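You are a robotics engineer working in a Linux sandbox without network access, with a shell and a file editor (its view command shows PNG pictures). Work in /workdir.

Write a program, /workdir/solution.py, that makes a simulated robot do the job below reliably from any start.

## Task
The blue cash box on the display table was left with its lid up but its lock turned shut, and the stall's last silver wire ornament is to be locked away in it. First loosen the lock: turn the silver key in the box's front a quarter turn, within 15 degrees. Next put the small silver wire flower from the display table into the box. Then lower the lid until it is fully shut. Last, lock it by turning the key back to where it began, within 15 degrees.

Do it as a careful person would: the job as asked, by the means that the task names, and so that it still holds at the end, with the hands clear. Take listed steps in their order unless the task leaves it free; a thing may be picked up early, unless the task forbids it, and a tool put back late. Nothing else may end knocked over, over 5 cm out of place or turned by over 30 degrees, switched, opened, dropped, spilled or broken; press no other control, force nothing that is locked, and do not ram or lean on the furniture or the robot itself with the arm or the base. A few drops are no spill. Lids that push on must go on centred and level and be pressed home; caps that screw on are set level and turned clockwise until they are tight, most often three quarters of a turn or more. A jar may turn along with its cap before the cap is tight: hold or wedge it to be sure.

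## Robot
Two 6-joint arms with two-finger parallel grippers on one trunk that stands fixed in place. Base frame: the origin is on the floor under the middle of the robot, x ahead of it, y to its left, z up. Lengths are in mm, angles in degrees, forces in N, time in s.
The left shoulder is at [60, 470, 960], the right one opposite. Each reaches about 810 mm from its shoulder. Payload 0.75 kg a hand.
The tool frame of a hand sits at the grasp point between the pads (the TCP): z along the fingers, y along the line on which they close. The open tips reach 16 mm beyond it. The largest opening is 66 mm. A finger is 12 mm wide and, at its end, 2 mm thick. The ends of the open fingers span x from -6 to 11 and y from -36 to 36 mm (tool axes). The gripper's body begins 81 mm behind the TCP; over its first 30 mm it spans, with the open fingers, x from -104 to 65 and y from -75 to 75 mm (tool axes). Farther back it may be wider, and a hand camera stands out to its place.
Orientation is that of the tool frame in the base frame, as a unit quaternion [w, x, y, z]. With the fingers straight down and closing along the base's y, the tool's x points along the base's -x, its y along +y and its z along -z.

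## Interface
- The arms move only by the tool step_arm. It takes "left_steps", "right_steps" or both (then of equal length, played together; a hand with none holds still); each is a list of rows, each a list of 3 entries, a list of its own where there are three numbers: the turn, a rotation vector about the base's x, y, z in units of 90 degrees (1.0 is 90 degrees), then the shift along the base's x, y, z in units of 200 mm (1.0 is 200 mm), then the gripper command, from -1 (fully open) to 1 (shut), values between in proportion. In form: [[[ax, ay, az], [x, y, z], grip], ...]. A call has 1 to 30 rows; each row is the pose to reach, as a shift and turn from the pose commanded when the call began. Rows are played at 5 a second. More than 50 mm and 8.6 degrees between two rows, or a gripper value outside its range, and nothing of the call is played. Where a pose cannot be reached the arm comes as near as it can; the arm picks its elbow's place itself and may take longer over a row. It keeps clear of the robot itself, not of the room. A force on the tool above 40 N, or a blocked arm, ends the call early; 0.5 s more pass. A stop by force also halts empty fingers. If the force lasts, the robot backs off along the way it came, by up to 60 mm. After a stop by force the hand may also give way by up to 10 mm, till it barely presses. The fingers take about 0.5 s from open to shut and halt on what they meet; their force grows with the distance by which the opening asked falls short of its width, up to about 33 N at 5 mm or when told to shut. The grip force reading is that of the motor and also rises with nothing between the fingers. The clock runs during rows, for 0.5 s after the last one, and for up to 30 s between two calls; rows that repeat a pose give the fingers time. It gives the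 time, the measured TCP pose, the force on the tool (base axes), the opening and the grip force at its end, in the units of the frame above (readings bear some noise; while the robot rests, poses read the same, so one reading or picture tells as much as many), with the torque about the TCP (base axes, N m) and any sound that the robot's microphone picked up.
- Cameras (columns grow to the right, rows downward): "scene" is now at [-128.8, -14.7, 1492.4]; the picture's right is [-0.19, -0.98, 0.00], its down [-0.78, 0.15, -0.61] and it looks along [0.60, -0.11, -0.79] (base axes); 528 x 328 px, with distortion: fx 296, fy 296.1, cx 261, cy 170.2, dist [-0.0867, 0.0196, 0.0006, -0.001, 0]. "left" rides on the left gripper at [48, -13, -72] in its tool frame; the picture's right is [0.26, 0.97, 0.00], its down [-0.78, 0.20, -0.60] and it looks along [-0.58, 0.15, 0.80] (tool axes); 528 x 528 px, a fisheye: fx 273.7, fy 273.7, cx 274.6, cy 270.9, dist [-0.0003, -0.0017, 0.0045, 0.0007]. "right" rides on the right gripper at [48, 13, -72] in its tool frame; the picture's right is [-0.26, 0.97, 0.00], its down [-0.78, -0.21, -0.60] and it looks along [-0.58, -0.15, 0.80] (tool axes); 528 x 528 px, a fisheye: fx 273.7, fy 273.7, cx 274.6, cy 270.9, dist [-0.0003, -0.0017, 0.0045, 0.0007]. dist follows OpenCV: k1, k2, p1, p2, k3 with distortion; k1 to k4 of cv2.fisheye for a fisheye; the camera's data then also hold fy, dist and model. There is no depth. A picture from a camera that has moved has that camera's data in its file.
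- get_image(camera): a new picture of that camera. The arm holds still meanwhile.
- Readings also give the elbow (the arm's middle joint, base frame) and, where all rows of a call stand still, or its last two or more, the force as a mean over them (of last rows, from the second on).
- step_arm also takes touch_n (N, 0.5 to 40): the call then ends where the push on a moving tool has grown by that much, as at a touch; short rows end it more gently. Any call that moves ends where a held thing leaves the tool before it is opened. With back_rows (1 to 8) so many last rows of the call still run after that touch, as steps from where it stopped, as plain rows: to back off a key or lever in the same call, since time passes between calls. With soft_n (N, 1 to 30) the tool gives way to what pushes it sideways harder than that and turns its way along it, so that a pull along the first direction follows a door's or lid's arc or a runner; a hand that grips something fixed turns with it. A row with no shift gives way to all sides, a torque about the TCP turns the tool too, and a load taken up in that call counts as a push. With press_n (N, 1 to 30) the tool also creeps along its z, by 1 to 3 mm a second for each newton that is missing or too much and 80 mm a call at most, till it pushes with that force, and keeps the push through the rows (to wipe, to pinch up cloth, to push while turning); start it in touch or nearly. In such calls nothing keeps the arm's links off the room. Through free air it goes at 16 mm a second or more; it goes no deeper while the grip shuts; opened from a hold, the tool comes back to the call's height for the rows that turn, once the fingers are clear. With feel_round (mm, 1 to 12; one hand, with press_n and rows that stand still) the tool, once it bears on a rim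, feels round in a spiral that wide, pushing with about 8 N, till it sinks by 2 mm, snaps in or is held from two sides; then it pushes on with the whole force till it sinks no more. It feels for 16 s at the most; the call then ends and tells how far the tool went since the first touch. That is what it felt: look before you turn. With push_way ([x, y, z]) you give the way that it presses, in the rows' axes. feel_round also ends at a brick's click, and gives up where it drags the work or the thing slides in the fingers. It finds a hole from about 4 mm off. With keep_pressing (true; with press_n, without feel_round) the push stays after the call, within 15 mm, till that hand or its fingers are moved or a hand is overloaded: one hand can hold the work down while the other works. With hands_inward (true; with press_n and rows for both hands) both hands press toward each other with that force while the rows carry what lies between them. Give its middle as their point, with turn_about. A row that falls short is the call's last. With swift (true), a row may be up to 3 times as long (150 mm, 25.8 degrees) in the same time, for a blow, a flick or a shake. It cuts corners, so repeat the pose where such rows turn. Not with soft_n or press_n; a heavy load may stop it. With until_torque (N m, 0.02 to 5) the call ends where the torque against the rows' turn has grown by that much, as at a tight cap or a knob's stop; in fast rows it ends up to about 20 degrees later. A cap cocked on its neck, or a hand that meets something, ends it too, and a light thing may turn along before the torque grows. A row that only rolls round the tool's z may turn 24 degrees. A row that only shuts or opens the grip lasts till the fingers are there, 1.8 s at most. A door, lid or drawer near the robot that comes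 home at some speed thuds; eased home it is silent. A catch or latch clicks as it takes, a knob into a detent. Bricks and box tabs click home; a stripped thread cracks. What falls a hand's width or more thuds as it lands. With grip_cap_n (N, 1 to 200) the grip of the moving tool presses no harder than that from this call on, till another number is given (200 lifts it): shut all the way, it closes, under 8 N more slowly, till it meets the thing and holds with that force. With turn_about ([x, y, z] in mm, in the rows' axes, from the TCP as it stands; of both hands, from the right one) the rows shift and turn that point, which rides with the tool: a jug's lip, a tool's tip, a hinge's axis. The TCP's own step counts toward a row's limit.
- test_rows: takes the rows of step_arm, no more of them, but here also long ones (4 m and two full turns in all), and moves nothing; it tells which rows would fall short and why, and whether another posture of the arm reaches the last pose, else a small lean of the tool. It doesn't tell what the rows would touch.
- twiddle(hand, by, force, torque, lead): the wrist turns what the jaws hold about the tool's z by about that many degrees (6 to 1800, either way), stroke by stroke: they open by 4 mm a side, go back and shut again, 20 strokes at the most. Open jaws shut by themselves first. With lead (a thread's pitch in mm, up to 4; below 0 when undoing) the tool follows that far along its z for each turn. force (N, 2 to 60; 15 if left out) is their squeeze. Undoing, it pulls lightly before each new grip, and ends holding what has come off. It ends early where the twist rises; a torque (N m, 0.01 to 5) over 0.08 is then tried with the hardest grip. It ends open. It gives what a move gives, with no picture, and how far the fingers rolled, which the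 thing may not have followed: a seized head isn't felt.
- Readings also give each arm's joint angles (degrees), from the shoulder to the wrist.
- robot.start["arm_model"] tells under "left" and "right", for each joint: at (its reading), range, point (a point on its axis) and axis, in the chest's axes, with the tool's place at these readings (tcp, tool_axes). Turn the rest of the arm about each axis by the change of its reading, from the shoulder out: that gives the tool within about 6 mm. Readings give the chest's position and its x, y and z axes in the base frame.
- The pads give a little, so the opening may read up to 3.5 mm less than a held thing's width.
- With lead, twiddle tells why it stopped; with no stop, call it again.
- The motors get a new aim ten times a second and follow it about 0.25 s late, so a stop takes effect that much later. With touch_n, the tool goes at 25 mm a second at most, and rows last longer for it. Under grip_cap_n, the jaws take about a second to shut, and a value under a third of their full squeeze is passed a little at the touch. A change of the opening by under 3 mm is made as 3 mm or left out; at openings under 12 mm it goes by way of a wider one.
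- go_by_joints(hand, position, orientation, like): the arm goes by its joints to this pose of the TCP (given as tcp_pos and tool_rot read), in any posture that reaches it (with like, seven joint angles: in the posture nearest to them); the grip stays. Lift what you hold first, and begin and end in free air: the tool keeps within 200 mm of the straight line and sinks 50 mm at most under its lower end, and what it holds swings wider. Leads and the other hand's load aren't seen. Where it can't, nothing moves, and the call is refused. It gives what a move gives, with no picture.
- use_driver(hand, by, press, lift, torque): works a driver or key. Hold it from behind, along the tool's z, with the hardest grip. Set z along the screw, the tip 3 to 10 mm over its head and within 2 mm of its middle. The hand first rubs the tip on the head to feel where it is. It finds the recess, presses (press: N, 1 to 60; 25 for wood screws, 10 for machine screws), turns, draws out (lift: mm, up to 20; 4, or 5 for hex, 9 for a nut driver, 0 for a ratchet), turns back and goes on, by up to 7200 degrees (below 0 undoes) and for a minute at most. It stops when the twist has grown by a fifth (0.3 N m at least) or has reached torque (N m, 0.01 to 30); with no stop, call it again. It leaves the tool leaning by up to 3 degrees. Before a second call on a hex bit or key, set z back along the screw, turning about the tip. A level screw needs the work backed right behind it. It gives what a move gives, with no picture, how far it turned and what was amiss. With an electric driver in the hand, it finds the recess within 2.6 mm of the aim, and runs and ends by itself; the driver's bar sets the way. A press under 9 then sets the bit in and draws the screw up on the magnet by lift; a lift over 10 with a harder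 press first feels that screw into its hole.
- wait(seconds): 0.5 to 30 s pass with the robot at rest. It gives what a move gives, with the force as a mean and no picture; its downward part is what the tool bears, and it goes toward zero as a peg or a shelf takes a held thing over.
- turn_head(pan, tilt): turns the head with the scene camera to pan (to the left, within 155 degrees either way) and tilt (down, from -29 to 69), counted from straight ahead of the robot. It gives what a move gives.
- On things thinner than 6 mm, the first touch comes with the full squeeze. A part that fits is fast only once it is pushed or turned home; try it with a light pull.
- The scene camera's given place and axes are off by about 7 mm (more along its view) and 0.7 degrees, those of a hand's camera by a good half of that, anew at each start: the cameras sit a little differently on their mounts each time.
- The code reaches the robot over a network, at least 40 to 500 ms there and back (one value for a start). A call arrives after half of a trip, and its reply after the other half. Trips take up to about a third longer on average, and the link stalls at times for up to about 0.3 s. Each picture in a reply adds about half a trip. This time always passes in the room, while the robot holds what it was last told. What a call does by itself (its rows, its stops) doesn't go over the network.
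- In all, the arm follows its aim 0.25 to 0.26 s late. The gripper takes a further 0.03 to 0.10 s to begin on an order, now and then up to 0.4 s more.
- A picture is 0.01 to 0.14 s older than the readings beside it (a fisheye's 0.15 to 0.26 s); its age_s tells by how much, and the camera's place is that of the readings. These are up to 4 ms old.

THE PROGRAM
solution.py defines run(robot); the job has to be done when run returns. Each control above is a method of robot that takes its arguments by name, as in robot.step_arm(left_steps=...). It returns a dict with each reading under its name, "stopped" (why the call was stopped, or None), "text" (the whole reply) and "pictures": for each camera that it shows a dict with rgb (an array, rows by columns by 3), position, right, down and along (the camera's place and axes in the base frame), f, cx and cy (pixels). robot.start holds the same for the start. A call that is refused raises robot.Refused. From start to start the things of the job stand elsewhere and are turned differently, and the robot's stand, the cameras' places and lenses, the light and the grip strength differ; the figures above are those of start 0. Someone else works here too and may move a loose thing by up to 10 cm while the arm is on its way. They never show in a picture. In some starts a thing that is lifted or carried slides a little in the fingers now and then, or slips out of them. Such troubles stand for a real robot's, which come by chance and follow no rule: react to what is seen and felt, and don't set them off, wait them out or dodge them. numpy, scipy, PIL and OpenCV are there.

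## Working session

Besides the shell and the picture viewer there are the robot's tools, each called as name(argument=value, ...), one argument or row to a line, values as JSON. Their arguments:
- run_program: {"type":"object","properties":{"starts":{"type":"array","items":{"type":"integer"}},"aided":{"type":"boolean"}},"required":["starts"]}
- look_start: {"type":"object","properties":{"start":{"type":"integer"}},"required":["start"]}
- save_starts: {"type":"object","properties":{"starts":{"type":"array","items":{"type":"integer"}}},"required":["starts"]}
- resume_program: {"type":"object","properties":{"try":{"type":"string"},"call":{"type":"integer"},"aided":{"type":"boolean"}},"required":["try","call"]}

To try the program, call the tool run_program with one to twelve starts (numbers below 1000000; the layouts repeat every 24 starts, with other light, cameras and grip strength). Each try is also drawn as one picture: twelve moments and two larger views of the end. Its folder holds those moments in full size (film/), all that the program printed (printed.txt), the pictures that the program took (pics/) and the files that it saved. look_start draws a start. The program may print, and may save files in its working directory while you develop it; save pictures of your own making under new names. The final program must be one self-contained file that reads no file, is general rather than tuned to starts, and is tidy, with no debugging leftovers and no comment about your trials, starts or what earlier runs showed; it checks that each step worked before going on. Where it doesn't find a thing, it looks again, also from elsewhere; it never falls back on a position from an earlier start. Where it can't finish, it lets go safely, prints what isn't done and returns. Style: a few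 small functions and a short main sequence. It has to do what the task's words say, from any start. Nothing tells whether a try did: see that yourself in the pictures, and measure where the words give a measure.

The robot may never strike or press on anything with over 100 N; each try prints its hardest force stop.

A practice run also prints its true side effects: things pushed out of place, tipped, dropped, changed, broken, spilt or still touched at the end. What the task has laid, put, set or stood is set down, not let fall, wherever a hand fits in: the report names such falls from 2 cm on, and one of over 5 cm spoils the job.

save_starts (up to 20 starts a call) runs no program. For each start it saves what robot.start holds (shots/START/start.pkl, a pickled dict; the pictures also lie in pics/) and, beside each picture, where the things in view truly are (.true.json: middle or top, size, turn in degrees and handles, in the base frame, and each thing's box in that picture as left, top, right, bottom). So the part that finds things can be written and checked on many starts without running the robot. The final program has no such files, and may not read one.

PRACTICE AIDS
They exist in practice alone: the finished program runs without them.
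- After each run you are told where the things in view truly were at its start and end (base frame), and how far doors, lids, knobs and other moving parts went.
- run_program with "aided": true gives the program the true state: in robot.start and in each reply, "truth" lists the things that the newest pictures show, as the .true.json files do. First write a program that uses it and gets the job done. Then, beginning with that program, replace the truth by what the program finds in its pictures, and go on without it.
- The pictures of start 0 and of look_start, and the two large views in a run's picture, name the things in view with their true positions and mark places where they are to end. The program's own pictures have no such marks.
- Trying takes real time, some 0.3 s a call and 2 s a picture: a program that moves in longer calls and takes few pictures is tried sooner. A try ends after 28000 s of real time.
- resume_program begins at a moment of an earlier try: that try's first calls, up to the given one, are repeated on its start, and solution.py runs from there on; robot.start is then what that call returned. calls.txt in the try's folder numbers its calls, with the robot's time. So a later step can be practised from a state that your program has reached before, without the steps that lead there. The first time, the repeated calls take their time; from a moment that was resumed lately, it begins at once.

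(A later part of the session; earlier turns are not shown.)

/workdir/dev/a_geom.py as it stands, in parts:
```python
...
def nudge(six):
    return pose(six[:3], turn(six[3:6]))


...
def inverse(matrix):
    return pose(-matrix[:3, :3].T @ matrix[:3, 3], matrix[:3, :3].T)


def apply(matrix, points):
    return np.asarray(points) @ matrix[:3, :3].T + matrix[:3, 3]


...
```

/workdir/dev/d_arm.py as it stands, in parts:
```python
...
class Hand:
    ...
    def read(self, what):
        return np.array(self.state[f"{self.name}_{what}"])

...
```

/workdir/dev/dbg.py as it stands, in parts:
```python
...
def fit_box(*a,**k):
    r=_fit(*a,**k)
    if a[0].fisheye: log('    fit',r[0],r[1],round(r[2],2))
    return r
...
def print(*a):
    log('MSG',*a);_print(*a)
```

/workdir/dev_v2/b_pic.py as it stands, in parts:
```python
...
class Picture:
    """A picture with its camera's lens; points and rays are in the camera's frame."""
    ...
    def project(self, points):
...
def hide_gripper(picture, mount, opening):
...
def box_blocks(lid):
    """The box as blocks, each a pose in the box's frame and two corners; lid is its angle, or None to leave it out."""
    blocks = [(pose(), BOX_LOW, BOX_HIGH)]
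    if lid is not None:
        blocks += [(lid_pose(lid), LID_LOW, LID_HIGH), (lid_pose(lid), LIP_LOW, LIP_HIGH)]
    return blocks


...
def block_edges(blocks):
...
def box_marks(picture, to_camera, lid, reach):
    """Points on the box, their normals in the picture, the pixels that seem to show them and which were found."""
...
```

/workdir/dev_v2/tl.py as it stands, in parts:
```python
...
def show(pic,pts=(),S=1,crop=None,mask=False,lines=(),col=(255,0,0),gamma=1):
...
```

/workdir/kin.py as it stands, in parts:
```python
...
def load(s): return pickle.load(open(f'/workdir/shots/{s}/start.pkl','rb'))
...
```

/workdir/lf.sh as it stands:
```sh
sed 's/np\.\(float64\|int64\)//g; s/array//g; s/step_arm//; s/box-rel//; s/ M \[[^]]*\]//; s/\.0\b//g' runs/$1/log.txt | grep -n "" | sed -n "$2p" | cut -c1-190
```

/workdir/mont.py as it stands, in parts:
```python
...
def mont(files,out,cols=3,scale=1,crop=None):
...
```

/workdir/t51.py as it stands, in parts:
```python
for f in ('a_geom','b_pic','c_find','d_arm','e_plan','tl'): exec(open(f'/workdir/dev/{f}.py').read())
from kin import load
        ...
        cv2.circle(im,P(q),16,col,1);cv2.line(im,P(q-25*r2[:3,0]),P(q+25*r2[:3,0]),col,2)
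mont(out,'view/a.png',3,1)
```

run_program(
  starts=[109,114,116,53,43,57,121,122,123,124,128,129],
  aided=true,
)

```text
start 109: the program ran to its end; ended at 225 s after 153 calls; force stops 0; side effects: none; picture: runs/019_start109/film.png
truly, at the start (base frame, mm): cash box key middle [502.0, 117.0, 774.0], turned to 0.0 degrees (shut 0.0, open 90.0); wire flower middle [557.0, -111.0, 762.0], turned 89.0 degrees; cash box middle [586.0, 145.0, 768.0], turned -70.0 degrees; cash box lid middle [707.0, 189.0, 874.0], turned to 105.0 degrees (shut 0.0, open 105.0); potted pink roses middle [538.0, -200.0, 814.0], turned -90.0 degrees
truly, at the end (base frame, mm): cash box key middle [503.0, 112.0, 774.0], turned to 0.0 degrees (shut 0.0, open 90.0); cash box middle [586.0, 143.0, 768.0], turned -68.0 degrees; cash box lid middle [583.0, 141.0, 816.0], turned to -0.0 degrees (shut 0.0, open 105.0); black loop flower middle [564.0, -463.0, 836.0], turned -89.0 degrees; potted pink roses middle [538.0, -200.0, 814.0], turned -91.0 degrees; contact card bundle middle [562.0, -339.0, 773.0], turned -104.0 degrees; picture sign middle [614.0, -352.0, 826.0], turned -104.0 degrees; business card stand middle [562.0, -339.0, 760.0], turned -104.0 degrees; potted scarlet roses middle [585.0, 459.0, 813.0], turned -90.0 degrees
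truly, parts that move: cash box key turns from 0 (shut) to 90 (open) degrees: 0 at the start, 0 to 90 on the way, 0 at the end; cash box lid turns from 0 (shut) to 105 (open) degrees: 105 at the start, -0 to 105 on the way, -0 at the end; card spinner carousel turns from 0 (shut) to 360 (open) degrees: 0 at the start, 0 to 0 on the way, 0 at the end
Putting the flower in: the flower is not in the box yet
Putting the flower in: the flower is not where it was
Putting the flower in: the flower is out of the left hand's reach

start 114: the program ran to its end; ended at 179 s after 149 calls; force stops 0; side effects: none; picture: runs/019_start114/film.png
truly, at the start (base frame, mm): cash box key middle [502.0, 67.0, 774.0], turned to 0.0 degrees (shut 0.0, open 90.0); wire flower middle [597.0, -115.0, 762.0], turned 16.0 degrees; cash box middle [586.0, 95.0, 768.0], turned -70.0 degrees; cash box lid middle [707.0, 139.0, 874.0], turned to 105.0 degrees (shut 0.0, open 105.0); potted pink roses middle [538.0, -250.0, 814.0], turned -90.0 degrees
truly, at the end (base frame, mm): cash box key middle [534.0, 48.0, 774.0], turned to 0.0 degrees (shut 0.0, open 90.0); cash box middle [615.0, 85.0, 768.0], turned -64.0 degrees; cash box lid middle [612.0, 84.0, 816.0], turned to -0.0 degrees (shut 0.0, open 105.0); potted pink roses middle [538.0, -250.0, 814.0], turned -90.0 degrees; black loop flower middle [563.0, -513.0, 836.0], turned -89.0 degrees; contact card bundle middle [561.0, -389.0, 773.0], turned -104.0 degrees; picture sign middle [614.0, -402.0, 826.0], turned -104.0 degrees; potted scarlet roses middle [585.0, 409.0, 813.0], turned -90.0 degrees; business card stand middle [561.0, -389.0, 760.0], turned -104.0 degrees
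truly, parts that move: cash box key turns from 0 (shut) to 90 (open) degrees: 0 at the start, 0 to 90 on the way, 0 at the end; cash box lid turns from 0 (shut) to 105 (open) degrees: 105 at the start, -0 to 105 on the way, -0 at the end; card spinner carousel turns from 0 (shut) to 360 (open) degrees: 0 at the start, 0 to 0 on the way, 0 at the end
Unlocking the box: the box has been moved
Shutting the lid: the left hand's camera does not find the box

start 116: the program ran to its end; ended at 145 s after 111 calls; force stops 0; side effects: none; picture: runs/019_start116/film.png
truly, at the start (base frame, mm): cash box key middle [508.0, 86.0, 774.0], turned to 0.0 degrees (shut 0.0, open 90.0); wire flower middle [539.0, -134.0, 762.0], turned 61.0 degrees; cash box middle [586.0, 128.0, 768.0], turned -60.0 degrees; cash box lid middle [698.0, 192.0, 874.0], turned to 105.0 degrees (shut 0.0, open 105.0); potted pink roses middle [538.0, -250.0, 814.0], turned -90.0 degrees
truly, at the end (base frame, mm): cash box key middle [507.0, 83.0, 774.0], turned to 0.0 degrees (shut 0.0, open 90.0); cash box middle [585.0, 127.0, 768.0], turned -60.0 degrees; cash box lid middle [582.0, 125.0, 816.0], turned to -0.0 degrees (shut 0.0, open 105.0); potted pink roses middle [538.0, -250.0, 814.0], turned -90.0 degrees; black loop flower middle [563.0, -513.0, 836.0], turned -89.0 degrees; contact card bundle middle [561.0, -389.0, 773.0], turned -104.0 degrees; picture sign middle [614.0, -402.0, 826.0], turned -104.0 degrees; potted scarlet roses middle [585.0, 409.0, 813.0], turned -90.0 degrees; business card stand middle [561.0, -389.0, 760.0], turned -104.0 degrees
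truly, parts that move: cash box key turns from 0 (shut) to 90 (open) degrees: 0 at the start, 0 to 90 on the way, 0 at the end; cash box lid turns from 0 (shut) to 105 (open) degrees: 105 at the start, -0 to 105 on the way, -0 at the end; card spinner carousel turns from 0 (shut) to 360 (open) degrees: 0 at the start, 0 to 0 on the way, 0 at the end

start 53: the program ran to its end; ended at 218 s after 166 calls; force stops 1, the hardest at 40 N; side effects: none; picture: runs/019_start53/film.png
truly, at the start (base frame, mm): cash box key middle [502.0, 117.0, 774.0], turned to 0.0 degrees (shut 0.0, open 90.0); wire flower middle [620.0, -60.0, 762.0], turned 110.0 degrees; cash box middle [586.0, 145.0, 768.0], turned -70.0 degrees; cash box lid middle [707.0, 189.0, 874.0], turned to 105.0 degrees (shut 0.0, open 105.0); potted scarlet roses middle [585.0, 459.0, 813.0], turned -90.0 degrees; green flower card middle [775.0, 339.0, 1019.0], turned -90.0 degrees; pink flower card middle [799.0, 281.0, 1107.0], turned -90.0 degrees; purple flower card middle [775.0, 339.0, 1220.0], turned -90.0 degrees; potted pink roses middle [538.0, -200.0, 814.0], turned -90.0 degrees; big colourful bouquet middle [722.0, 598.0, 1005.0], turned -90.0 degrees
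truly, at the end (base frame, mm): cash box key middle [531.0, 168.0, 774.0], turned to 0.1 degrees (shut 0.0, open 90.0); wire flower middle [589.0, 259.0, 764.0], turned -153.0 degrees; cash box middle [618.0, 188.0, 768.0], turned -75.0 degrees; cash box lid middle [614.0, 187.0, 816.0], turned to -0.0 degrees (shut 0.0, open 105.0); black loop flower middle [563.0, -463.0, 836.0], turned -89.0 degrees; potted pink roses middle [538.0, -200.0, 814.0], turned -90.0 degrees; contact card bundle middle [561.0, -339.0, 773.0], turned -104.0 degrees; picture sign middle [614.0, -352.0, 826.0], turned -104.0 degrees; business card stand middle [561.0, -339.0, 760.0], turned -104.0 degrees; potted scarlet roses middle [585.0, 459.0, 813.0], turned -90.0 degrees
truly, parts that move: cash box key turns from 0 (shut) to 90 (open) degrees: 0 at the start, 0 to 90 on the way, 0.1 at the end; cash box lid turns from 0 (shut) to 105 (open) degrees: 105 at the start, -0 to 105 on the way, -0 at the end; card spinner carousel turns from 0 (shut) to 360 (open) degrees: 0 at the start, -1.4 to 0 on the way, -1.4 at the end
Unlocking the box: the box has been moved
Putting the flower in: the flower is not in the box yet
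Shutting the lid: the left hand was stopped (stopped in row 4 (left hand): the force on the tool passed its limit at 40 N (the readings are from after the stop); the commanded pose is now the measured one)

start 43: the program ran to its end; ended at 245 s after 161 calls; force stops 0; side effects: none; picture: runs/019_start43/film.png
truly, at the start (base frame, mm): cash box key middle [500.0, 120.0, 774.0], turned to 0.0 degrees (shut 0.0, open 90.0); wire flower middle [569.0, -99.0, 762.0], turned 92.0 degrees; cash box middle [582.0, 155.0, 768.0], turned -66.0 degrees; cash box lid middle [699.0, 208.0, 874.0], turned to 105.0 degrees (shut 0.0, open 105.0); potted pink roses middle [538.0, -200.0, 814.0], turned -90.0 degrees
truly, at the end (base frame, mm): cash box key middle [501.0, 117.0, 774.0], turned to 0.0 degrees (shut 0.0, open 90.0); wire flower middle [525.0, 208.0, 764.0], turned -149.0 degrees; cash box middle [582.0, 153.0, 768.0], turned -64.0 degrees; cash box lid middle [579.0, 151.0, 816.0], turned to -0.0 degrees (shut 0.0, open 105.0); black loop flower middle [564.0, -463.0, 836.0], turned -89.0 degrees; potted pink roses middle [538.0, -200.0, 814.0], turned -90.0 degrees; contact card bundle middle [562.0, -339.0, 773.0], turned -104.0 degrees; picture sign middle [614.0, -352.0, 826.0], turned -104.0 degrees; business card stand middle [562.0, -339.0, 760.0], turned -104.0 degrees; potted scarlet roses middle [585.0, 459.0, 813.0], turned -90.0 degrees; small clear bottle middle [584.0, -488.0, 789.0], turned -90.0 degrees
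truly, parts that move: cash box key turns from 0 (shut) to 90 (open) degrees: 0 at the start, 0 to 90 on the way, 0 at the end; cash box lid turns from 0 (shut) to 105 (open) degrees: 105 at the start, -0 to 105 on the way, -0 at the end; card spinner carousel turns from 0 (shut) to 360 (open) degrees: 0 at the start, 0 to 0 on the way, 0 at the end
Putting the flower in: the flower is not in the box yet
Shutting the lid: the left hand's camera does not find the box
Shutting the lid: the left hand's camera does not find the box

start 57: the program ran to its end; ended at 163 s after 101 calls; force stops 0; side effects: none; picture: runs/019_start57/film.png
truly, at the start (base frame, mm): cash box key middle [508.0, 77.0, 774.0], turned to 0.0 degrees (shut 0.0, open 90.0); wire flower middle [559.0, -94.0, 762.0], turned 92.0 degrees; cash box middle [593.0, 103.0, 768.0], turned -72.0 degrees; cash box lid middle [715.0, 144.0, 874.0], turned to 105.0 degrees (shut 0.0, open 105.0)
truly, at the end (base frame, mm): cash box key middle [508.0, 75.0, 774.0], turned to 0.0 degrees (shut 0.0, open 90.0); cash box middle [593.0, 102.0, 768.0], turned -71.0 degrees; cash box lid middle [590.0, 101.0, 816.0], turned to -0.0 degrees (shut 0.0, open 105.0); potted pink roses middle [538.0, -250.0, 814.0], turned -90.0 degrees; black loop flower middle [563.0, -513.0, 836.0], turned -89.0 degrees; contact card bundle middle [561.0, -389.0, 773.0], turned -104.0 degrees; picture sign middle [614.0, -402.0, 826.0], turned -104.0 degrees; potted scarlet roses middle [585.0, 409.0, 813.0], turned -90.0 degrees; business card stand middle [561.0, -389.0, 760.0], turned -104.0 degrees
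truly, parts that move: cash box key turns from 0 (shut) to 90 (open) degrees: 0 at the start, 0 to 89.8 on the way, 0 at the end; cash box lid turns from 0 (shut) to 105 (open) degrees: 105 at the start, -0 to 105 on the way, -0 at the end; card spinner carousel turns from 0 (shut) to 360 (open) degrees: 0 at the start, 0 to 0 on the way, 0 at the end

start 121: the program ran to its end; ended at 161 s after 125 calls; force stops 0; side effects: none; picture: runs/019_start121/film.png
truly, at the start (base frame, mm): cash box key middle [481.0, 111.0, 774.0], turned to 0.0 degrees (shut 0.0, open 90.0); wire flower middle [526.0, -170.0, 762.0], turned 5.0 degrees; cash box middle [569.0, 124.0, 768.0], turned -80.0 degrees; cash box lid middle [696.0, 145.0, 874.0], turned to 105.0 degrees (shut 0.0, open 105.0); potted scarlet roses middle [585.0, 409.0, 813.0], turned -90.0 degrees; potted pink roses middle [538.0, -250.0, 814.0], turned -90.0 degrees; green flower card middle [775.0, 289.0, 1019.0], turned -90.0 degrees
truly, at the end (base frame, mm): cash box key middle [523.0, 30.0, 774.0], turned to 0.0 degrees (shut 0.0, open 90.0); cash box middle [605.0, 66.0, 768.0], turned -65.0 degrees; cash box lid middle [601.0, 64.0, 816.0], turned to -0.0 degrees (shut 0.0, open 105.0); potted pink roses middle [538.0, -250.0, 814.0], turned -90.0 degrees; black loop flower middle [564.0, -513.0, 836.0], turned -89.0 degrees; contact card bundle middle [562.0, -389.0, 773.0], turned -104.0 degrees; picture sign middle [614.0, -402.0, 826.0], turned -104.0 degrees; potted scarlet roses middle [585.0, 409.0, 813.0], turned -90.0 degrees; business card stand middle [562.0, -389.0, 760.0], turned -104.0 degrees
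truly, parts that move: cash box key turns from 0 (shut) to 90 (open) degrees: 0 at the start, 0 to 90 on the way, 0 at the end; cash box lid turns from 0 (shut) to 105 (open) degrees: 105 at the start, 0 to 105 on the way, -0 at the end; card spinner carousel turns from 0 (shut) to 360 (open) degrees: 0 at the start, 0 to 0 on the way, 0 at the end
Unlocking the box: the box has been moved

start 122: the program ran to its end; ended at 201 s after 119 calls; force stops 0; side effects: none; picture: runs/019_start122/film.png
truly, at the start (base frame, mm): cash box key middle [502.0, 67.0, 774.0], turned to 0.0 degrees (shut 0.0, open 90.0); wire flower middle [587.0, -133.0, 762.0], turned 22.0 degrees; cash box middle [586.0, 95.0, 768.0], turned -70.0 degrees; cash box lid middle [707.0, 139.0, 874.0], turned to 105.0 degrees (shut 0.0, open 105.0); potted pink roses middle [538.0, -250.0, 814.0], turned -90.0 degrees
truly, at the end (base frame, mm): cash box key middle [501.0, 69.0, 768.0], turned to 89.5 degrees (shut 0.0, open 90.0); wire flower middle [580.0, 11.0, 764.0], turned 36.0 degrees; cash box middle [586.0, 95.0, 768.0], turned -70.0 degrees; cash box lid middle [707.0, 140.0, 874.0], turned to 105.0 degrees (shut 0.0, open 105.0); potted pink roses middle [538.0, -250.0, 814.0], turned -90.0 degrees; black loop flower middle [564.0, -513.0, 836.0], turned -89.0 degrees; contact card bundle middle [562.0, -389.0, 773.0], turned -104.0 degrees; picture sign middle [614.0, -402.0, 826.0], turned -104.0 degrees; potted scarlet roses middle [585.0, 409.0, 813.0], turned -90.0 degrees; business card stand middle [562.0, -389.0, 760.0], turned -104.0 degrees
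truly, parts that move: cash box key turns from 0 (shut) to 90 (open) degrees: 0 at the start, 0 to 89.5 on the way, 89.5 at the end; cash box lid turns from 0 (shut) to 105 (open) degrees: 105 at the start, 105 to 105 on the way, 105 at the end
Shutting the lid: the box has been moved
Shutting the lid: the box has been moved
Shutting the lid: the box has been moved
Shutting the lid: the box has been moved
Shutting the lid: the box has been moved
Shutting the lid: the box has been moved
Shutting the lid: the box has been moved
Shutting the lid: the box has been moved
Not done: Shutting the lid
Not done: Locking the box

start 123: the program ran to its end; ended at 151 s after 107 calls; force stops 1, the hardest at 40 N; side effects: none; picture: runs/019_start123/film.png
truly, at the start (base frame, mm): cash box key middle [500.0, 27.0, 774.0], turned to 0.0 degrees (shut 0.0, open 90.0); wire flower middle [533.0, -164.0, 762.0], turned 12.0 degrees; cash box middle [582.0, 60.0, 768.0], turned -66.0 degrees; cash box lid middle [700.0, 112.0, 874.0], turned to 105.0 degrees (shut 0.0, open 105.0)
truly, at the end (base frame, mm): cash box key middle [506.0, 32.0, 774.0], turned to 1.2 degrees (shut 0.0, open 90.0); cash box middle [589.0, 64.0, 768.0], turned -67.0 degrees; cash box lid middle [586.0, 63.0, 816.0], turned to -0.0 degrees (shut 0.0, open 105.0); potted pink roses middle [538.0, -350.0, 814.0], turned -90.0 degrees; potted scarlet roses middle [585.0, 309.0, 813.0], turned -90.0 degrees; contact card bundle middle [562.0, -489.0, 773.0], turned -104.0 degrees; picture sign middle [614.0, -502.0, 826.0], turned -104.0 degrees; business card stand middle [562.0, -489.0, 760.0], turned -104.0 degrees; black loop flower middle [564.0, -613.0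, 836.0], turned -89.0 degrees
truly, parts that move: cash box key turns from 0 (shut) to 90 (open) degrees: 0 at the start, 0 to 90 on the way, 1.2 at the end; cash box lid turns from 0 (shut) to 105 (open) degrees: 105 at the start, -0 to 105 on the way, -0 at the end; card spinner carousel turns from 0 (shut) to 360 (open) degrees: 0 at the start, 0 to 0 on the way, 0 at the end

start 124: the program ran to its end; ended at 185 s after 129 calls; force stops 0; side effects: none; picture: runs/019_start124/film.png
truly, at the start (base frame, mm): cash box key middle [494.0, 61.0, 774.0], turned to 0.0 degrees (shut 0.0, open 90.0); wire flower middle [554.0, -190.0, 762.0], turned -104.0 degrees; cash box middle [582.0, 74.0, 768.0], turned -80.0 degrees; cash box lid middle [709.0, 97.0, 874.0], turned to 105.0 degrees (shut 0.0, open 105.0); potted pink roses middle [538.0, -300.0, 814.0], turned -90.0 degrees
truly, at the end (base frame, mm): cash box key middle [536.0, 4.0, 774.0], turned to 0.2 degrees (shut 0.0, open 90.0); cash box middle [621.0, 30.0, 768.0], turned -72.0 degrees; cash box lid middle [618.0, 28.0, 816.0], turned to -0.0 degrees (shut 0.0, open 105.0); potted pink roses middle [538.0, -300.0, 814.0], turned -90.0 degrees; potted scarlet roses middle [585.0, 359.0, 813.0], turned -90.0 degrees; contact card bundle middle [561.0, -439.0, 773.0], turned -104.0 degrees; black loop flower middle [563.0, -563.0, 836.0], turned -89.0 degrees; picture sign middle [614.0, -452.0, 826.0], turned -104.0 degrees; business card stand middle [561.0, -439.0, 760.0], turned -104.0 degrees
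truly, parts that move: cash box key turns from 0 (shut) to 90 (open) degrees: 0 at the start, 0 to 90 on the way, 0.2 at the end; cash box lid turns from 0 (shut) to 105 (open) degrees: 105 at the start, -0 to 105 on the way, -0 at the end; card spinner carousel turns from 0 (shut) to 360 (open) degrees: 0 at the start, 0 to 0 on the way, 0 at the end
Unlocking the box: the box has been moved

start 128: the program ran to its end; ended at 145 s after 113 calls; force stops 0; side effects: none; picture: runs/019_start128/film.png
truly, at the start (base frame, mm): cash box key middle [502.0, 67.0, 774.0], turned to 0.0 degrees (shut 0.0, open 90.0); wire flower middle [569.0, -119.0, 762.0], turned 74.0 degrees; cash box middle [586.0, 95.0, 768.0], turned -70.0 degrees; cash box lid middle [707.0, 139.0, 874.0], turned to 105.0 degrees (shut 0.0, open 105.0); potted pink roses middle [538.0, -250.0, 814.0], turned -90.0 degrees
truly, at the end (base frame, mm): cash box key middle [502.0, 62.0, 774.0], turned to 0.5 degrees (shut 0.0, open 90.0); cash box middle [586.0, 93.0, 768.0], turned -68.0 degrees; cash box lid middle [582.0, 91.0, 816.0], turned to -0.0 degrees (shut 0.0, open 105.0); potted pink roses middle [538.0, -250.0, 814.0], turned -90.0 degrees; black loop flower middle [563.0, -513.0, 836.0], turned -89.0 degrees; contact card bundle middle [561.0, -389.0, 773.0], turned -104.0 degrees; picture sign middle [614.0, -402.0, 826.0], turned -104.0 degrees; potted scarlet roses middle [585.0, 409.0, 813.0], turned -90.0 degrees; business card stand middle [561.0, -389.0, 760.0], turned -104.0 degrees
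truly, parts that move: cash box key turns from 0 (shut) to 90 (open) degrees: 0 at the start, 0 to 90 on the way, 0.5 at the end; cash box lid turns from 0 (shut) to 105 (open) degrees: 105 at the start, -0 to 105 on the way, -0 at the end; card spinner carousel turns from 0 (shut) to 360 (open) degrees: 0 at the start, 0 to 0 on the way, 0 at the end

start 129: the program ran to its end; ended at 149 s after 104 calls; force stops 0; side effects: none; picture: runs/019_start129/film.png
truly, at the start (base frame, mm): cash box key middle [508.0, 77.0, 774.0], turned to 0.0 degrees (shut 0.0, open 90.0); wire flower middle [559.0, -94.0, 762.0], turned 92.0 degrees; cash box middle [593.0, 103.0, 768.0], turned -72.0 degrees; cash box lid middle [715.0, 144.0, 874.0], turned to 105.0 degrees (shut 0.0, open 105.0); potted pink roses middle [538.0, -250.0, 814.0], turned -90.0 degrees
truly, at the end (base frame, mm): cash box key middle [508.0, 73.0, 774.0], turned to 0.0 degrees (shut 0.0, open 90.0); cash box middle [593.0, 101.0, 768.0], turned -70.0 degrees; cash box lid middle [589.0, 100.0, 816.0], turned to -0.0 degrees (shut 0.0, open 105.0); potted pink roses middle [538.0, -250.0, 814.0], turned -90.0 degrees; black loop flower middle [564.0, -513.0, 836.0], turned -89.0 degrees; contact card bundle middle [562.0, -389.0, 773.0], turned -104.0 degrees; picture sign middle [614.0, -402.0, 826.0], turned -104.0 degrees; potted scarlet roses middle [585.0, 409.0, 813.0], turned -90.0 degrees; business card stand middle [562.0, -389.0, 760.0], turned -104.0 degrees
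truly, parts that move: cash box key turns from 0 (shut) to 90 (open) degrees: 0 at the start, 0 to 89.9 on the way, 0 at the end; cash box lid turns from 0 (shut) to 105 (open) degrees: 105 at the start, -0 to 105 on the way, -0 at the end; card spinner carousel turns from 0 (shut) to 360 (open) degrees: 0 at the start, 0 to 0 on the way, 0 at the end
```

```bash
cd /workdir && for r in 019_start122 019_start43 019_start114 019_start53; do echo == $r; n=$(grep -n plan_lid runs/$r/log.txt | head -1 | cut -d: -f1); sh lf.sh $r "$((n-2)),$((n+62))" | grep -v "TRUTH\|seam" ; done | cut -c1-150
```

```text
== 019_start122
90:  [95.7] r go_by_joints   [-416.3 -268.5  303.5] q [ 38. -14. 108.  -0.  87.  37.] w 65.4 0.1 F [10.  9.  4.]  
91:  locate True (([578.8,  99.7, 740. ]), (20.5)) 105
92:  > plan_lid ((13, 95, -20, 55), -5) (0.4s)
93:  [101.4] l go_by_joints   [-133.1   38.   175.8] q [ 63.  36.  84. -66.  68.  23.] w 66.1 0.1 F [-7. 14.  2.]  
94:  [102.8] l    [-124.    30.4  140.6] q [ 62.  40.  85. -70.  64.  28.] w 66.1 0 F [-5.  7.  5.]  
95:  photo 14
97:    fit [-11.1   0.9 -18.   -3.7  -2.9   3.9] 166 0.77
98:    fit [-11.    0.9 -18.   -3.7  -2.9   3.9] 165 0.77
99:  locate True (([603.6, 104.2, 740. ]), (22.5)) 105
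100:MSG Shutting the lid: the box has been moved
101:  [106.8] l    [-196.    58.8  240. ] q [ 68.  27.  87. -65.  73.  20.] w 66.1 0.1 F [  8. -17.  -3.]  
102:  [109.2] l go_by_joints   [-221.6  301.9  303.1] q [ 38. -14. 108.  -0.  87.  37.] w 66.1 0 F [ 9. -8.  3.]  
103:  locate True (([579. ,  99.7, 740. ]), (20.5)) 105
104:  > plan_lid ((13, 95, -20, 55), -5) (0.3s)
105:  [114.6] l go_by_joints   [-133.4   37.6  175.8] q [ 63.  36.  85. -67.  67.  23.] w 66.1 0 F [-7. 14.  2.]  
106:  [116.1] l    [-123.7   31.   140. ] q [ 62.  40.  84. -70.  64.  28.] w 66.1 0 F [-5.  5.  4.]  
107:  photo 15
109:    fit [-11.9   1.6 -18.5  -3.7  -3.    3.6] 167 0.77
110:    fit [-11.9   1.6 -18.5  -3.8  -3.    3.6] 165 0.76
111:  locate True (([601.8, 104.2, 740. ]), (22.2)) 105
112:MSG Shutting the lid: the box has been moved
113:  [120.1] l    [-194.4   56.8  240.4] q [ 68.  27.  86. -64.  73.  20.] w 66.1 0.2 F [  8. -16.  -3.]  
114:  [122.4] l go_by_joints   [-223.   299.8  303.4] q [ 38. -14. 108.  -0.  87.  37.] w 66.1 0.1 F [11. -8.  3.]  
115:  locate True (([578.9,  99.7, 740. ]), (20.5)) 105
116:  > plan_lid ((13, 95, -20, 55), -5) (0.3s)
117:  [128.1] l go_by_joints   [-133.1   37.2  176. ] q [ 63.  36.  84. -66.  68.  23.] w 66.1 0.1 F [-7. 15.  2.]  
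118:  [129.4] l    [-124.8   32.1  139.4] q [ 62.  40.  85. -70.  64.  28.] w 66.1 0.1 F [-2.  3.  5.]  
119:  photo 16
121:    fit [-11.2   0.8 -17.5  -3.8  -2.9   3.7] 165 0.76
122:    fit [-11.2   0.9 -17.6  -3.8  -2.9   3.7] 163 0.75
123:  locate True (([602.8, 103.9, 740. ]), (22.6)) 105
124:MSG Shutting the lid: the box has been moved
125:  [133.4] l    [-193.2   57.9  240.7] q [ 68.  27.  86. -64.  73.  19.] w 66.1 0 F [  7. -15.  -4.]  
126:  [135.8] l go_by_joints   [-221.9  301.8  303.2] q [ 38. -14. 108.  -0.  87.  38.] w 66.1 0.1 F [10. -9.  2.]  
127:  locate True (([578.9,  99.6, 740. ]), (20.5)) 105
128:  > plan_lid ((13, 95, -20, 55), -5) (0.2s)
129:  [140.9] l go_by_joints   [-133.4   37.1  175.9] q [ 63.  36.  84. -67.  68.  23.] w 66.1 0.1 F [-6. 13.  3.]  
130:  [142.2] l    [-123.8   31.2  141.2] q [ 62.  40.  85. -70.  64.  28.] w 66.1 0.1 F [-4.  6.  4.]  
131:  photo 17
133:    fit [-11.    1.1 -18.2  -3.8  -2.9   3.8] 164 0.76
134:    fit [-11.    1.1 -18.3  -3.7  -2.9   3.8] 164 0.76
135:  locate True (([606.9, 105.1, 740. ]), (22.6)) 105
136:MSG Shutting the lid: the box has been moved
137:  [146.3] l    [-198.5   59.2  239.2] q [ 68.  27.  86. -64.  73.  20.] w 66.1 0.1 F [  8. -16.  -4.]  
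138:  [148.7] l go_by_joints   [-224.9  302.8  303.1] q [ 38. -14. 108.  -0.  87.  37.] w 66.1 0.1 F [10. -9.  3.]  
139:  locate True (([578.9,  99.7, 740. ]), (20.5)) 105
140:  > plan_lid ((13, 95, -20, 55), -5) (0.3s)
141:  [154.1] l go_by_joints   [-132.7   37.8  175.9] q [ 63.  36.  85. -67.  67.  23.] w 66.1 0 F [-7. 14.  2.]  
142:  [155.4] l    [-123.9   30.3  139.9] q [ 62.  40.  84. -70.  64.  28.] w 66.1 0 F [-6.  8.  4.]  
143:  photo 18
145:    fit [-11.1   1.  -18.2  -3.7  -2.9   3.7] 163 0.75
146:    fit [-11.2   1.  -18.2  -3.7  -2.9   3.7] 164 0.76
147:  locate True (([603.5, 104.5, 740. ]), (22.5)) 105
148:MSG Shutting the lid: the box has been moved
149:  [159.5] l    [-195.7   57.5  241.3] q [ 68.  27.  86. -64.  73.  19.] w 66.1 0 F [  8. -16.  -4.]  
150:  [161.9] l go_by_joints   [-222.8  301.5  303.2] q [ 38. -14. 108.  -0.  87.  37.] w 66.1 0.2 F [ 9. -8.  4.]  
151:  locate True (([578.8,  99.5, 740. ]), (20.5)) 105
152:  > plan_lid ((13, 95, -20, 55), -5) (0.3s)
153:  [167.2] l go_by_joints   [-133.    37.6  175.9] q [ 63.  36.  84. -66.  68.  23.] w 66.1 0 F [-8. 14.  3.]  
154:  [168.7] l    [-124.1   31.6  139.7] q [ 62.  40.  84. -70.  64.  28.] w 66.1 0 F [-8. 12.  4.]  
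== 019_start43
128:  [132.4] l go_by_joints   [-205.   260.2  302.9] q [ 38. -14. 108.  -0.  87.  38.] w 65.8 0 F [10. -9.  4.]  
129:  locate True (([575.9, 143.3, 740. ]), (24.1)) 105
130:  > plan_lid ((13, 95, -20, 55), -5) (0.3s)
131:  [137.3] l go_by_joints   [-133.    37.2  177.1] q [ 62.  32.  91. -67.  68.  27.] w 65.8 0 F [-7. 11.  3.]  
132:  [138.4] l    [-124.4   30.7  141.9] q [ 61.  37.  91. -71.  64.  32.] w 65.8 0 F [-1.  0.  4.]  
133:  photo 20
135:    fit [ -5.3  -7.9 -12.2   1.2  -1.   -2.2] 167 0.78
136:    fit [ -5.3  -7.9 -12.1   1.2  -1.   -2.2] 170 0.79
137:  [139.9] l    [-125.7   31.7  136.3] q [ 60.  38.  91. -72.  65.  30.] w 65.8 0.1 F [-6. 10.  5.]  
138:  [140.9] l    [-102.4   31.7  123.9] q [ 57.  40.  90. -74.  63.  31.] w 65.8 0 F [-10.  13.   5.]  
139:  photo 21
141:    fit [-1.6  1.1  0.2  0.2  0.5  0.2] 134 0.75
142:    fit [-1.6  1.1  0.2  0.2  0.5  0.2] 134 0.75
143:  [142.8] l    [-100.8   27.1  184.9] q [ 57.  34.  88. -70.  65.  22.] w 65.8 0.1 F [-1.  3. -7.]  
144:  [144.8] l go_by_joints   [ 84.6 114.3 246.1] q [ 23.  28.  70. -21.  56. -28.] w 65.8 0.1 F [-0. -0. -7.]  
145:  [145.7] l    [ 92.9 111.2 271.7] q [ 23.  27.  68. -21.  54. -28.] w 65.8 0.1 F [ 0. -1. -6.]  
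146:  photo 22
148:    fit [-3.4 10.6  0.8  0.6 -0.5  1. ] 96 0.73
149:    fit [-3.3 10.4  0.4  0.5 -0.5  0.9] 96 0.73
150:  [147.4] l    [ 91.5 112.2 272.2] q [ 24.  25.  72. -23.  53. -24.] w 65.8 0.1 F [19. -8.  2.]  
151:  [148.8] l    [116.9 103.2 228.7] q [ 22.  32.  69. -23.  50. -24.] w 65.8 0.1 F [-20.   8.  -2.]  
152:  photo 23
154:    fit [-0.  -2.5 -2.9 -1.  -0.1 -0.5] 71 0.53
155:    fit [ 0.1 -2.7 -3.1 -1.1 -0.1 -0.5] 72 0.53
156:  locate True (([577.3, 143.6, 740. ]), (24)) 105
157:MSG Shutting the lid: the left hand's camera does not find the box
158:  [152.6] l    [-99.7 200.2 272.3] q [ 40.  -9. 118. -36.  50.   2.] w 65.8 0 F [11. -8.  0.]  
159:  [155.1] l    [-206.6  262.9  311.1] q [ 38. -15. 108.  -1.  88.  38.] w 65.8 0 F [ 11. -10.   4.]  
160:  locate True (([576.4, 143.4, 740. ]), (24.1)) 105
161:  > plan_lid ((13, 95, -20, 55), -5) (0.3s)
162:  [160] l go_by_joints   [-133.3   38.5  176.8] q [ 62.  32.  91. -67.  68.  27.] w 65.8 0.1 F [-8. 15.  3.]  
163:  [161.2] l    [-124.4   30.9  139. ] q [ 61.  37.  91. -71.  65.  32.] w 65.8 0 F [-6.  9.  4.]  
164:  photo 24
166:    fit [ -5.7  -7.1 -11.8   1.3  -0.8  -2.1] 168 0.77
167:    fit [ -5.6  -7.2 -11.8   1.3  -0.9  -2.1] 166 0.76
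168:  [162.8] l    [-124.2   31.8  138. ] q [ 59.  37.  92. -72.  65.  31.] w 65.8 0.1 F [ 1. -1.  4.]  
169:  [163.9] l    [-102.5   29.8  125.9] q [ 57.  40.  90. -74.  63.  31.] w 65.8 0 F [-9. 13.  6.]  
170:  photo 25
172:    fit [-0.9  0.2  0.3  0.   0.   0.1] 137 0.75
173:    fit [-0.9  0.2  0.4 -0.   0.   0.1] 136 0.74
174:  [165.8] l    [-102.2   26.6  187.9] q [ 57.  33.  88. -70.  65.  22.] w 65.8 0.1 F [-1.  2. -8.]  
175:  [167.7] l go_by_joints   [ 84.3 114.3 246.9] q [ 24.  28.  69. -21.  56. -27.] w 65.8 0.1 F [-0. -1. -6.]  
176:  [168.7] l    [ 92.3 110.3 268.8] q [ 23.  28.  67. -21.  55. -27.] w 65.8 0 F [ 0.  0. -8.]  
177:  photo 26
179:    fit [-4.1 10.7 -0.3  0.6 -0.2  0.8] 94 0.71
180:    fit [-4.2 10.6 -0.6  0.6 -0.2  0.8] 96 0.72
181:  [170.2] l    [ 92.4 112.5 273.2] q [ 24.  25.  72. -23.  53. -24.] w 65.8 0 F [ 21. -10.   4.]  
182:  [171.5] l    [117.5 103.5 227.9] q [ 23.  32.  69. -24.  49. -23.] w 65.8 0.1 F [-19.   8.  -2.]  
183:  photo 27
185:    fit [ 0.2 -2.1 -2.8 -1.   0.  -0.5] 68 0.5
186:    fit [ 0.5 -2.7 -2.5 -1.2 -0.1 -0.5] 70 0.52
187:  locate True (([576.6, 143.4, 740. ]), (24)) 105
188:MSG Shutting the lid: the left hand's camera does not find the box
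189:  [175.2] l    [-101.4  199.3  271. ] q [ 41.  -9. 119. -37.  50.   3.] w 65.8 0.1 F [11. -8.  1.]  
190:  [177.7] l    [-207.4  267.1  311.7] q [ 38. -15. 108.  -1.  88.  38.] w 65.8 0.1 F [ 5. -4. -4.]  
191:  locate True (([577. , 143.6, 740. ]), (24.2)) 105
192:  > plan_lid ((13, 95, -20, 55), -5) (0.3s)
== 019_start114
121:  [94.5] r go_by_joints   [-465.2 -218.5  303.2] q [ 38. -14. 108.  -0.  87.  38.] w 66 0.1 F [9. 8. 3.]  
122:  locate True (([620.7,  88.6, 740. ]), (23.6)) 105
123:  > plan_lid ((13, 102, -30, 48), -5) (0.2s)
124:  [98.3] l go_by_joints   [-132.5   37.8  175.1] q [ 60.  44.  69. -64.  70.  16.] w 66 0 F [-12.  19.   2.]  
125:  [99.3] l    [-125.1   30.7  141.9] q [ 60.  48.  68. -67.  67.  20.] w 66 0.1 F [-6.  8.  4.]  
126:  photo 17
128:    fit [10.7  5.   9.   1.9  1.  -5.3] 130 0.71
129:    fit [11.   4.6  9.2  1.8  0.9 -5.4] 126 0.69
130:  [100.4] l    [-125.3   32.2  135.2] q [ 61.  50.  67. -68.  68.  17.] w 66 0 F [-11.  21.   4.]  
131:  [101.1] l    [-103.5   30.1  125.8] q [ 59.  52.  65. -69.  66.  16.] w 66 0.2 F [-14.  19.   4.]  
132:  photo 18
134:    fit [-1.1 -3.9 -2.1 -0.1  0.1 -0.1] 121 0.67
135:    fit [-1.1 -3.9 -2.2 -0.1  0.1 -0.1] 122 0.67
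136:  [102.2] l    [-102.1   29.8  123.6] q [ 58.  52.  65. -69.  66.  15.] w 66 0.1 F [ 4. -7. -7.]  
137:  [103.2] l    [-101.3   26.4  182.3] q [ 58.  47.  62. -66.  69.   8.] w 66 0.1 F [-1.  3. -9.]  
138:  [104.8] l go_by_joints   [ 82.6 131.3 240.6] q [ 27.  33.  65. -20.  47. -19.] w 66 0 F [ 25. -14.   0.]  
139:  [105.6] l    [ 89.5 128.6 263.2] q [ 26.  32.  63. -20.  47. -20.] w 66 0 F [-1. -2. -8.]  
140:  photo 19
142:    fit [  1.3 -10.8   1.3  -1.    0.3  -0.5] 67 0.54
143:    fit [  2.  -12.4   0.4  -1.6   0.1  -0.5] 72 0.55
144:  locate True (([621.4,  88.5, 740. ]), (23.6)) 105
145:MSG Shutting the lid: the left hand's camera does not find the box
146:  [108.8] l    [-140.2  229.5  309.3] q [ 48.  -9. 112. -38.  50.  11.] w 66 0 F [ 11. -11.   2.]  
147:  [111.2] l    [-229.   330.2  314. ] q [ 38. -16. 108.  -1.  88.  39.] w 66 0 F [11. -9.  5.]  
148:  locate True (([620.7,  88.6, 740. ]), (23.6)) 105
149:  > plan_lid ((13, 102, -30, 48), -5) (0.4s)
150:  [115.7] l go_by_joints   [-132.3   37.6  175.4] q [ 60.  44.  68. -64.  71.  15.] w 66 0.2 F [-12.  19.   2.]  
151:  [116.8] l    [-124.6   30.6  139.6] q [ 60.  48.  68. -67.  67.  20.] w 66 0 F [-8. 11.  4.]  
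152:  photo 20
154:    fit [10.6  1.9 11.8  1.7  1.1 -5.2] 122 0.67
155:    fit [10.8  1.8 11.8  1.7  1.1 -5.2] 128 0.71
156:  [117.8] l    [-125.5   32.3  136.9] q [ 61.  49.  67. -68.  68.  16.] w 66 0.1 F [-11.  21.   4.]  
157:  [118.6] l    [-103.6   30.1  126.8] q [ 59.  51.  65. -69.  67.  15.] w 66 0 F [-13.  20.   5.]  
158:  photo 21
160:    fit [-1.3 -1.2 -5.7 -0.1  0.1 -0.1] 116 0.63
161:    fit [-1.3 -1.1 -5.7 -0.1  0.1 -0.2] 117 0.64
162:  [119.7] l    [-102.7   29.2  125.5] q [ 58.  52.  65. -69.  66.  15.] w 66 0.1 F [-13.  20.   5.]  
163:  [120.8] l    [-102.2   27.   181.1] q [ 58.  47.  62. -66.  69.   8.] w 66 0.1 F [-1.  2. -9.]  
164:  [122.5] l go_by_joints   [ 83.1 131.6 240.5] q [ 27.  33.  65. -20.  47. -19.] w 66 0 F [ 26. -14.   2.]  
165:  [123.3] l    [ 88.3 130.  262.4] q [ 26.  32.  63. -19.  47. -20.] w 66 0.1 F [ 0. -1. -8.]  
166:  photo 22
168:    fit [-4.3 -3.9  6.   1.   1.5 -0.4] 75 0.6
169:    fit [ -0.5 -10.    1.5  -1.1   0.4  -0.6] 65 0.52
170:  [124.3] l    [ 90.1 128.7 266.7] q [ 26.  30.  67. -20.  43. -20.] w 66 0 F [ 26. -13.   3.]  
171:  [125.5] l    [114.2 115.  227.5] q [ 25.  37.  61. -20.  41. -20.] w 66 0.1 F [-22.  10.  -1.]  
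172:  photo 23
174:    fit [-3.3  5.1 -9.3 -1.1 -1.9 -0.3] 83 0.69
175:    fit [-3.2  4.5 -9.6 -1.4 -1.8 -0.5] 79 0.66
176:  [126.5] l    [118.1 112.7 228.2] q [ 25.  40.  57. -19.  45. -22.] w 66 0 F [-26.  12.  -4.]  
177:  [127.9] l    [146.2  99.2 188.5] q [ 24.  50.  46. -18.  46. -23.] w 66 0 F [-31.  13.  -2.]  
178:  photo 24
180:  [131] l    [ 43.8  67.5 203.2] q [ 36.  41.  62. -38.  47. -18.] w 66 0.1 F [ 4. -2.  5.]  
181:  [134.4] l    [-64.9  29.3 103.3] q [ 54.  56.  62. -71.  62.  14.] w 66 0.1 F [-13.  19.   4.]  
182:  photo 25
184:  [136.8] l    [-84.9  25.5  92.6] q [ 56.  57.  62. -71.  64.  16.] w 65.5 0.1 F [-9. 12.  9.]  
185:  [138] l    [-85.7  26.3  92.9] q [ 56.  57.  62. -70.  64.  16.] w 66 0.1 F [ 15. -18. -11.]  
== 019_start53
157:  [132.6] l go_by_joints   [-306.4  179.8  298.2] q [ 38. -14. 109.  -0.  87.  37.] w 66 0 F [ 1. -2. -9.]  
158:  locate True (([622.3, 204.8, 740. ]), (14.8)) 105
159:  > plan_lid ((13, 102, -30, 48), -5) (0.4s)
160:  [137.2] l go_by_joints   [-132.5   34.4  182. ] q [ 49.  21. 109. -82.  49.  30.] w 66 0.1 F [ 1. -1.  5.]  
161:  [138.1] l    [-124.4   30.7  139.1] q [ 48.  28. 109. -89.  47.  40.] w 66 0.1 F [-10.   9.   4.]  
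162:  photo 23
164:    fit [17.6  2.   4.6  0.7  1.5 -2.9] 131 0.69
165:    fit [17.7  1.8  4.7  0.7  1.5 -3. ] 133 0.7
166:  locate True (([622.6, 204.9, 740. ]), (14.9)) 105
167:  [140.1] l    [-124.    31.5  137.2] q [ 50.  29. 108. -90.  48.  38.] w 66 0.1 F [-8. 11.  5.]  
168:  [140.9] l    [-104.    30.7  126.7] q [ 47.  32. 105. -92.  46.  37.] w 66 0 F [-10.   9.   4.]  
169:  photo 24
171:    fit [-2.2 -0.1 -2.2  0.1  0.2  0.3] 125 0.71
172:    fit [-2.1 -0.2 -2.2  0.   0.2  0.3] 125 0.71
173:  [142.3] l    [-104.6   27.   190. ] q [ 47.  24. 103. -83.  46.  24.] w 66 0.1 F [-1.  1. -9.]  
174:  [144.8] l go_by_joints   [ 78.9 133.7 261.1] q [ 11.  28.  71.   5.  41. -53.] w 66 0.1 F [-20.   3.  -2.]  
175:  [145.5] l    [ 88.4 130.6 264.2] q [ 11.  29.  69.   6.  40. -54.] w 66 0.1 F [-21.   3.  -3.]  
176:  photo 25
178:    fit [ 6.   0.1 -7.8 -2.4 -2.2  0.4] 70 0.61
179:    fit [ 6.2 -0.6 -8.7 -2.6 -2.2  0.3] 75 0.65
180:  [146.5] l    [ 89.4 130.  264.4] q [ 12.  33.  61.   4.  47. -51.] w 66 0.1 F [-22.   5.  -5.]  
181:  [147.5] l    [116.1 113.9 226.7] q [ 12.  42.  52.   4.  48. -52.] w 66 0.1 F [-26.   5.  -4.]  
182:  photo 26
184:    fit [-2.4  5.8  3.9  0.2 -1.   0.6] 77 0.65
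185:    fit [-2.4  5.7  4.   0.1 -1.1  0.6] 78 0.66
186:  [148.5] l    [119.5 113.3 225.6] q [ 12.  42.  53.   2.  48. -49.] w 66 0 F [31. -6.  1.]  
187:  [150.2] l    [144.1  98.8 199.5] q [ 12.  51.  41.   2.  49. -48.] w 66 0.1 F [-20.   3.  -4.] stopped in row 4 (left hand): the force on the to
188:  [151.8] l    [125.1 111.1 231.7] q [ 12.  43.  51.   2.  47. -49.] w 66 0 F [32. -8.  2.]  ['stops so far: 1, the hardest at 40 N']
189:MSG Shutting the lid: the left hand was stopped (stopped in row 4 (left hand): the force on the tool passed its limit at 40 N (the readings are fr
190:  [154.2] l    [-179.3  192.5  283.1] q [ 28. -19. 128. -17.  33. -21.] w 66 0.1 F [11. -4.  1.]  ['stops so far: 1, the hardest at 40 N']
191:  [156] l go_by_joints   [-306.9  182.   305.6] q [ 37. -15. 109.   0.  87.  37.] w 66 0.1 F [-8.  8. -7.]  ['stops so far: 1, the hardest at 40 N
192:  locate True (([621.8, 204.6, 740. ]), (14.7)) 105
193:  > plan_lid ((13, 102, -30, 48), -5) (0.3s)
194:  [162.5] l go_by_joints   [-132.5   33.8  182.1] q [ 49.  21. 109. -82.  49.  31.] w 66 0 F [ 1. -0.  5.]  ['stops so far: 1, the hardest at 40 N
195:  [163.5] l    [-124.1   32.2  138.1] q [ 48.  28. 110. -90.  47.  40.] w 66 0 F [-7.  6.  4.]  ['stops so far: 1, the hardest at 40 N']
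196:  photo 27
198:    fit [16.9  3.1  3.6  0.8  1.4 -2.9] 141 0.73
199:    fit [16.9  3.   3.6  0.8  1.4 -2.9] 141 0.73
200:  [164.6] l    [-123.8   30.5  138.5] q [ 50.  29. 108. -91.  48.  38.] w 66 0 F [-9. 12.  4.]  ['stops so far: 1, the hardest at 40 N']
201:  [165.4] l    [-104.3   29.6  126.6] q [ 48.  32. 105. -92.  46.  38.] w 66 0.1 F [-11.   9.   6.]  ['stops so far: 1, the hardest at 40 N']
202:  photo 28
204:    fit [-0.7 -1.4  2.   0.1  0.4  0.5] 126 0.75
205:    fit [-0.7 -1.4  2.   0.1  0.4  0.5] 125 0.74
206:  [166.8] l    [-101.8   28.7  185.3] q [ 47.  24. 104. -84.  46.  26.] w 66 0 F [-2.  1. -8.]  ['stops so far: 1, the hardest at 40 N']
207:  [169.3] l go_by_joints   [ 78.9 133.5 262.3] q [ 11.  27.  72.   5.  41. -53.] w 66 0.1 F [-19.   3.  -2.]  ['stops so far: 1, the hardest at 40
208:  [170.1] l    [ 88.5 130.5 264.1] q [ 11.  28.  70.   6.  40. -54.] w 66 0 F [-20.   3.  -3.]  ['stops so far: 1, the hardest at 40 N']
209:  photo 29
211:    fit [  5.5  -4.2 -11.4  -2.9  -2.4   0.2] 74 0.64
212:    fit [  5.6  -4.6 -11.7  -3.   -2.5   0.2] 74 0.64
213:  [171.1] l    [ 89.2 130.7 264.5] q [ 11.  34.  60.   4.  48. -52.] w 66 0.1 F [-22.   5.  -5.]  ['stops so far: 1, the hardest at 40 N']
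214:  [172.1] l    [114.9 113.2 225.2] q [ 12.  43.  51.   4.  48. -52.] w 66 0.1 F [-24.   6.  -3.]  ['stops so far: 1, the hardest at 40 N']
215:  photo 30
217:    fit [-3.6  8.4  5.   0.9 -1.   0.9] 82 0.69
218:    fit [-3.6  8.4  4.9  0.9 -1.   0.9] 82 0.69
219:  [173.2] l    [120.9 112.5 224. ] q [ 12.  41.  54.   2.  46. -49.] w 66 0 F [30. -5.  2.]  ['stops so far: 1, the hardest at 40 N']
220:  [174.5] l    [143.7  98.1 193.9] q [ 13.  50.  44.   2.  47. -48.] w 66 0.1 F [-30.   7.  -2.]  ['stops so far: 1, the hardest at 40 N']
221:  photo 31
```

```bash
cd /workdir && cat > t53.py <<'E'
for f in ('a_geom','b_pic','c_find','d_arm','e_plan','tl'): exec(open(f'/workdir/dev/{f}.py').read())
out=[]
for a in sys.argv[1:]:
    r,n=a.split(':')
    h=pickle.load(open(glob.glob(f'runs/{r}/h{int(n):02d}*')[0],'rb'))
    p=Picture(h['pic']);hide_gripper(p,h['mount'],h['opening'])
    tc=lambda six:inverse(h['tool']@nudge(six)@h['mount'])@h['box']
    x,c,s=fit_box(p,tc,h['lid'],np.repeat((6.,2.),3),(18,10,6,3,2));print(a,x,c,s)
    pts,nr,tg,fd=box_marks(p,tc(x),h['lid'],2)
    E=p.project(apply(tc(x),block_edges(box_blocks(h['lid']))[0]))
    im=Image.fromarray(show(p,E[::2],S=2,mask=False,col=(255,255,0),gamma=.8));D=ImageDraw.Draw(im)
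    px=p.project(apply(tc(x),pts));ok=fd&(np.abs(((px-tg)*nr).sum(1))<.9)
    for (u,v),f,o in zip((px+.5)*2-.5,fd,ok): D.ellipse([u-2,v-2,u+2,v+2],fill=(0,255,0) if o else (255,128,0) if f else (255,0,0))
    out.append(np.array(im)[:800,100:900])
mont(out,'view/a.png',2,1)
E
python t53.py 019_start43:23 019_start114:19 019_start53:30 019_start53:31
```

```text
019_start43:23 [-0.02 -2.47 -2.95 -0.97 -0.09 -0.49] 71 0.5259259259259259
019_start114:19 [  1.31 -10.81   1.25  -1.05   0.29  -0.46] 67 0.536
019_start53:30 [-3.6   8.39  4.98  0.86 -1.03  0.93] 82 0.6890756302521008
019_start53:31 [-3.05  3.59  4.28  4.9   0.29  1.73] 74 0.7872340425531915
```

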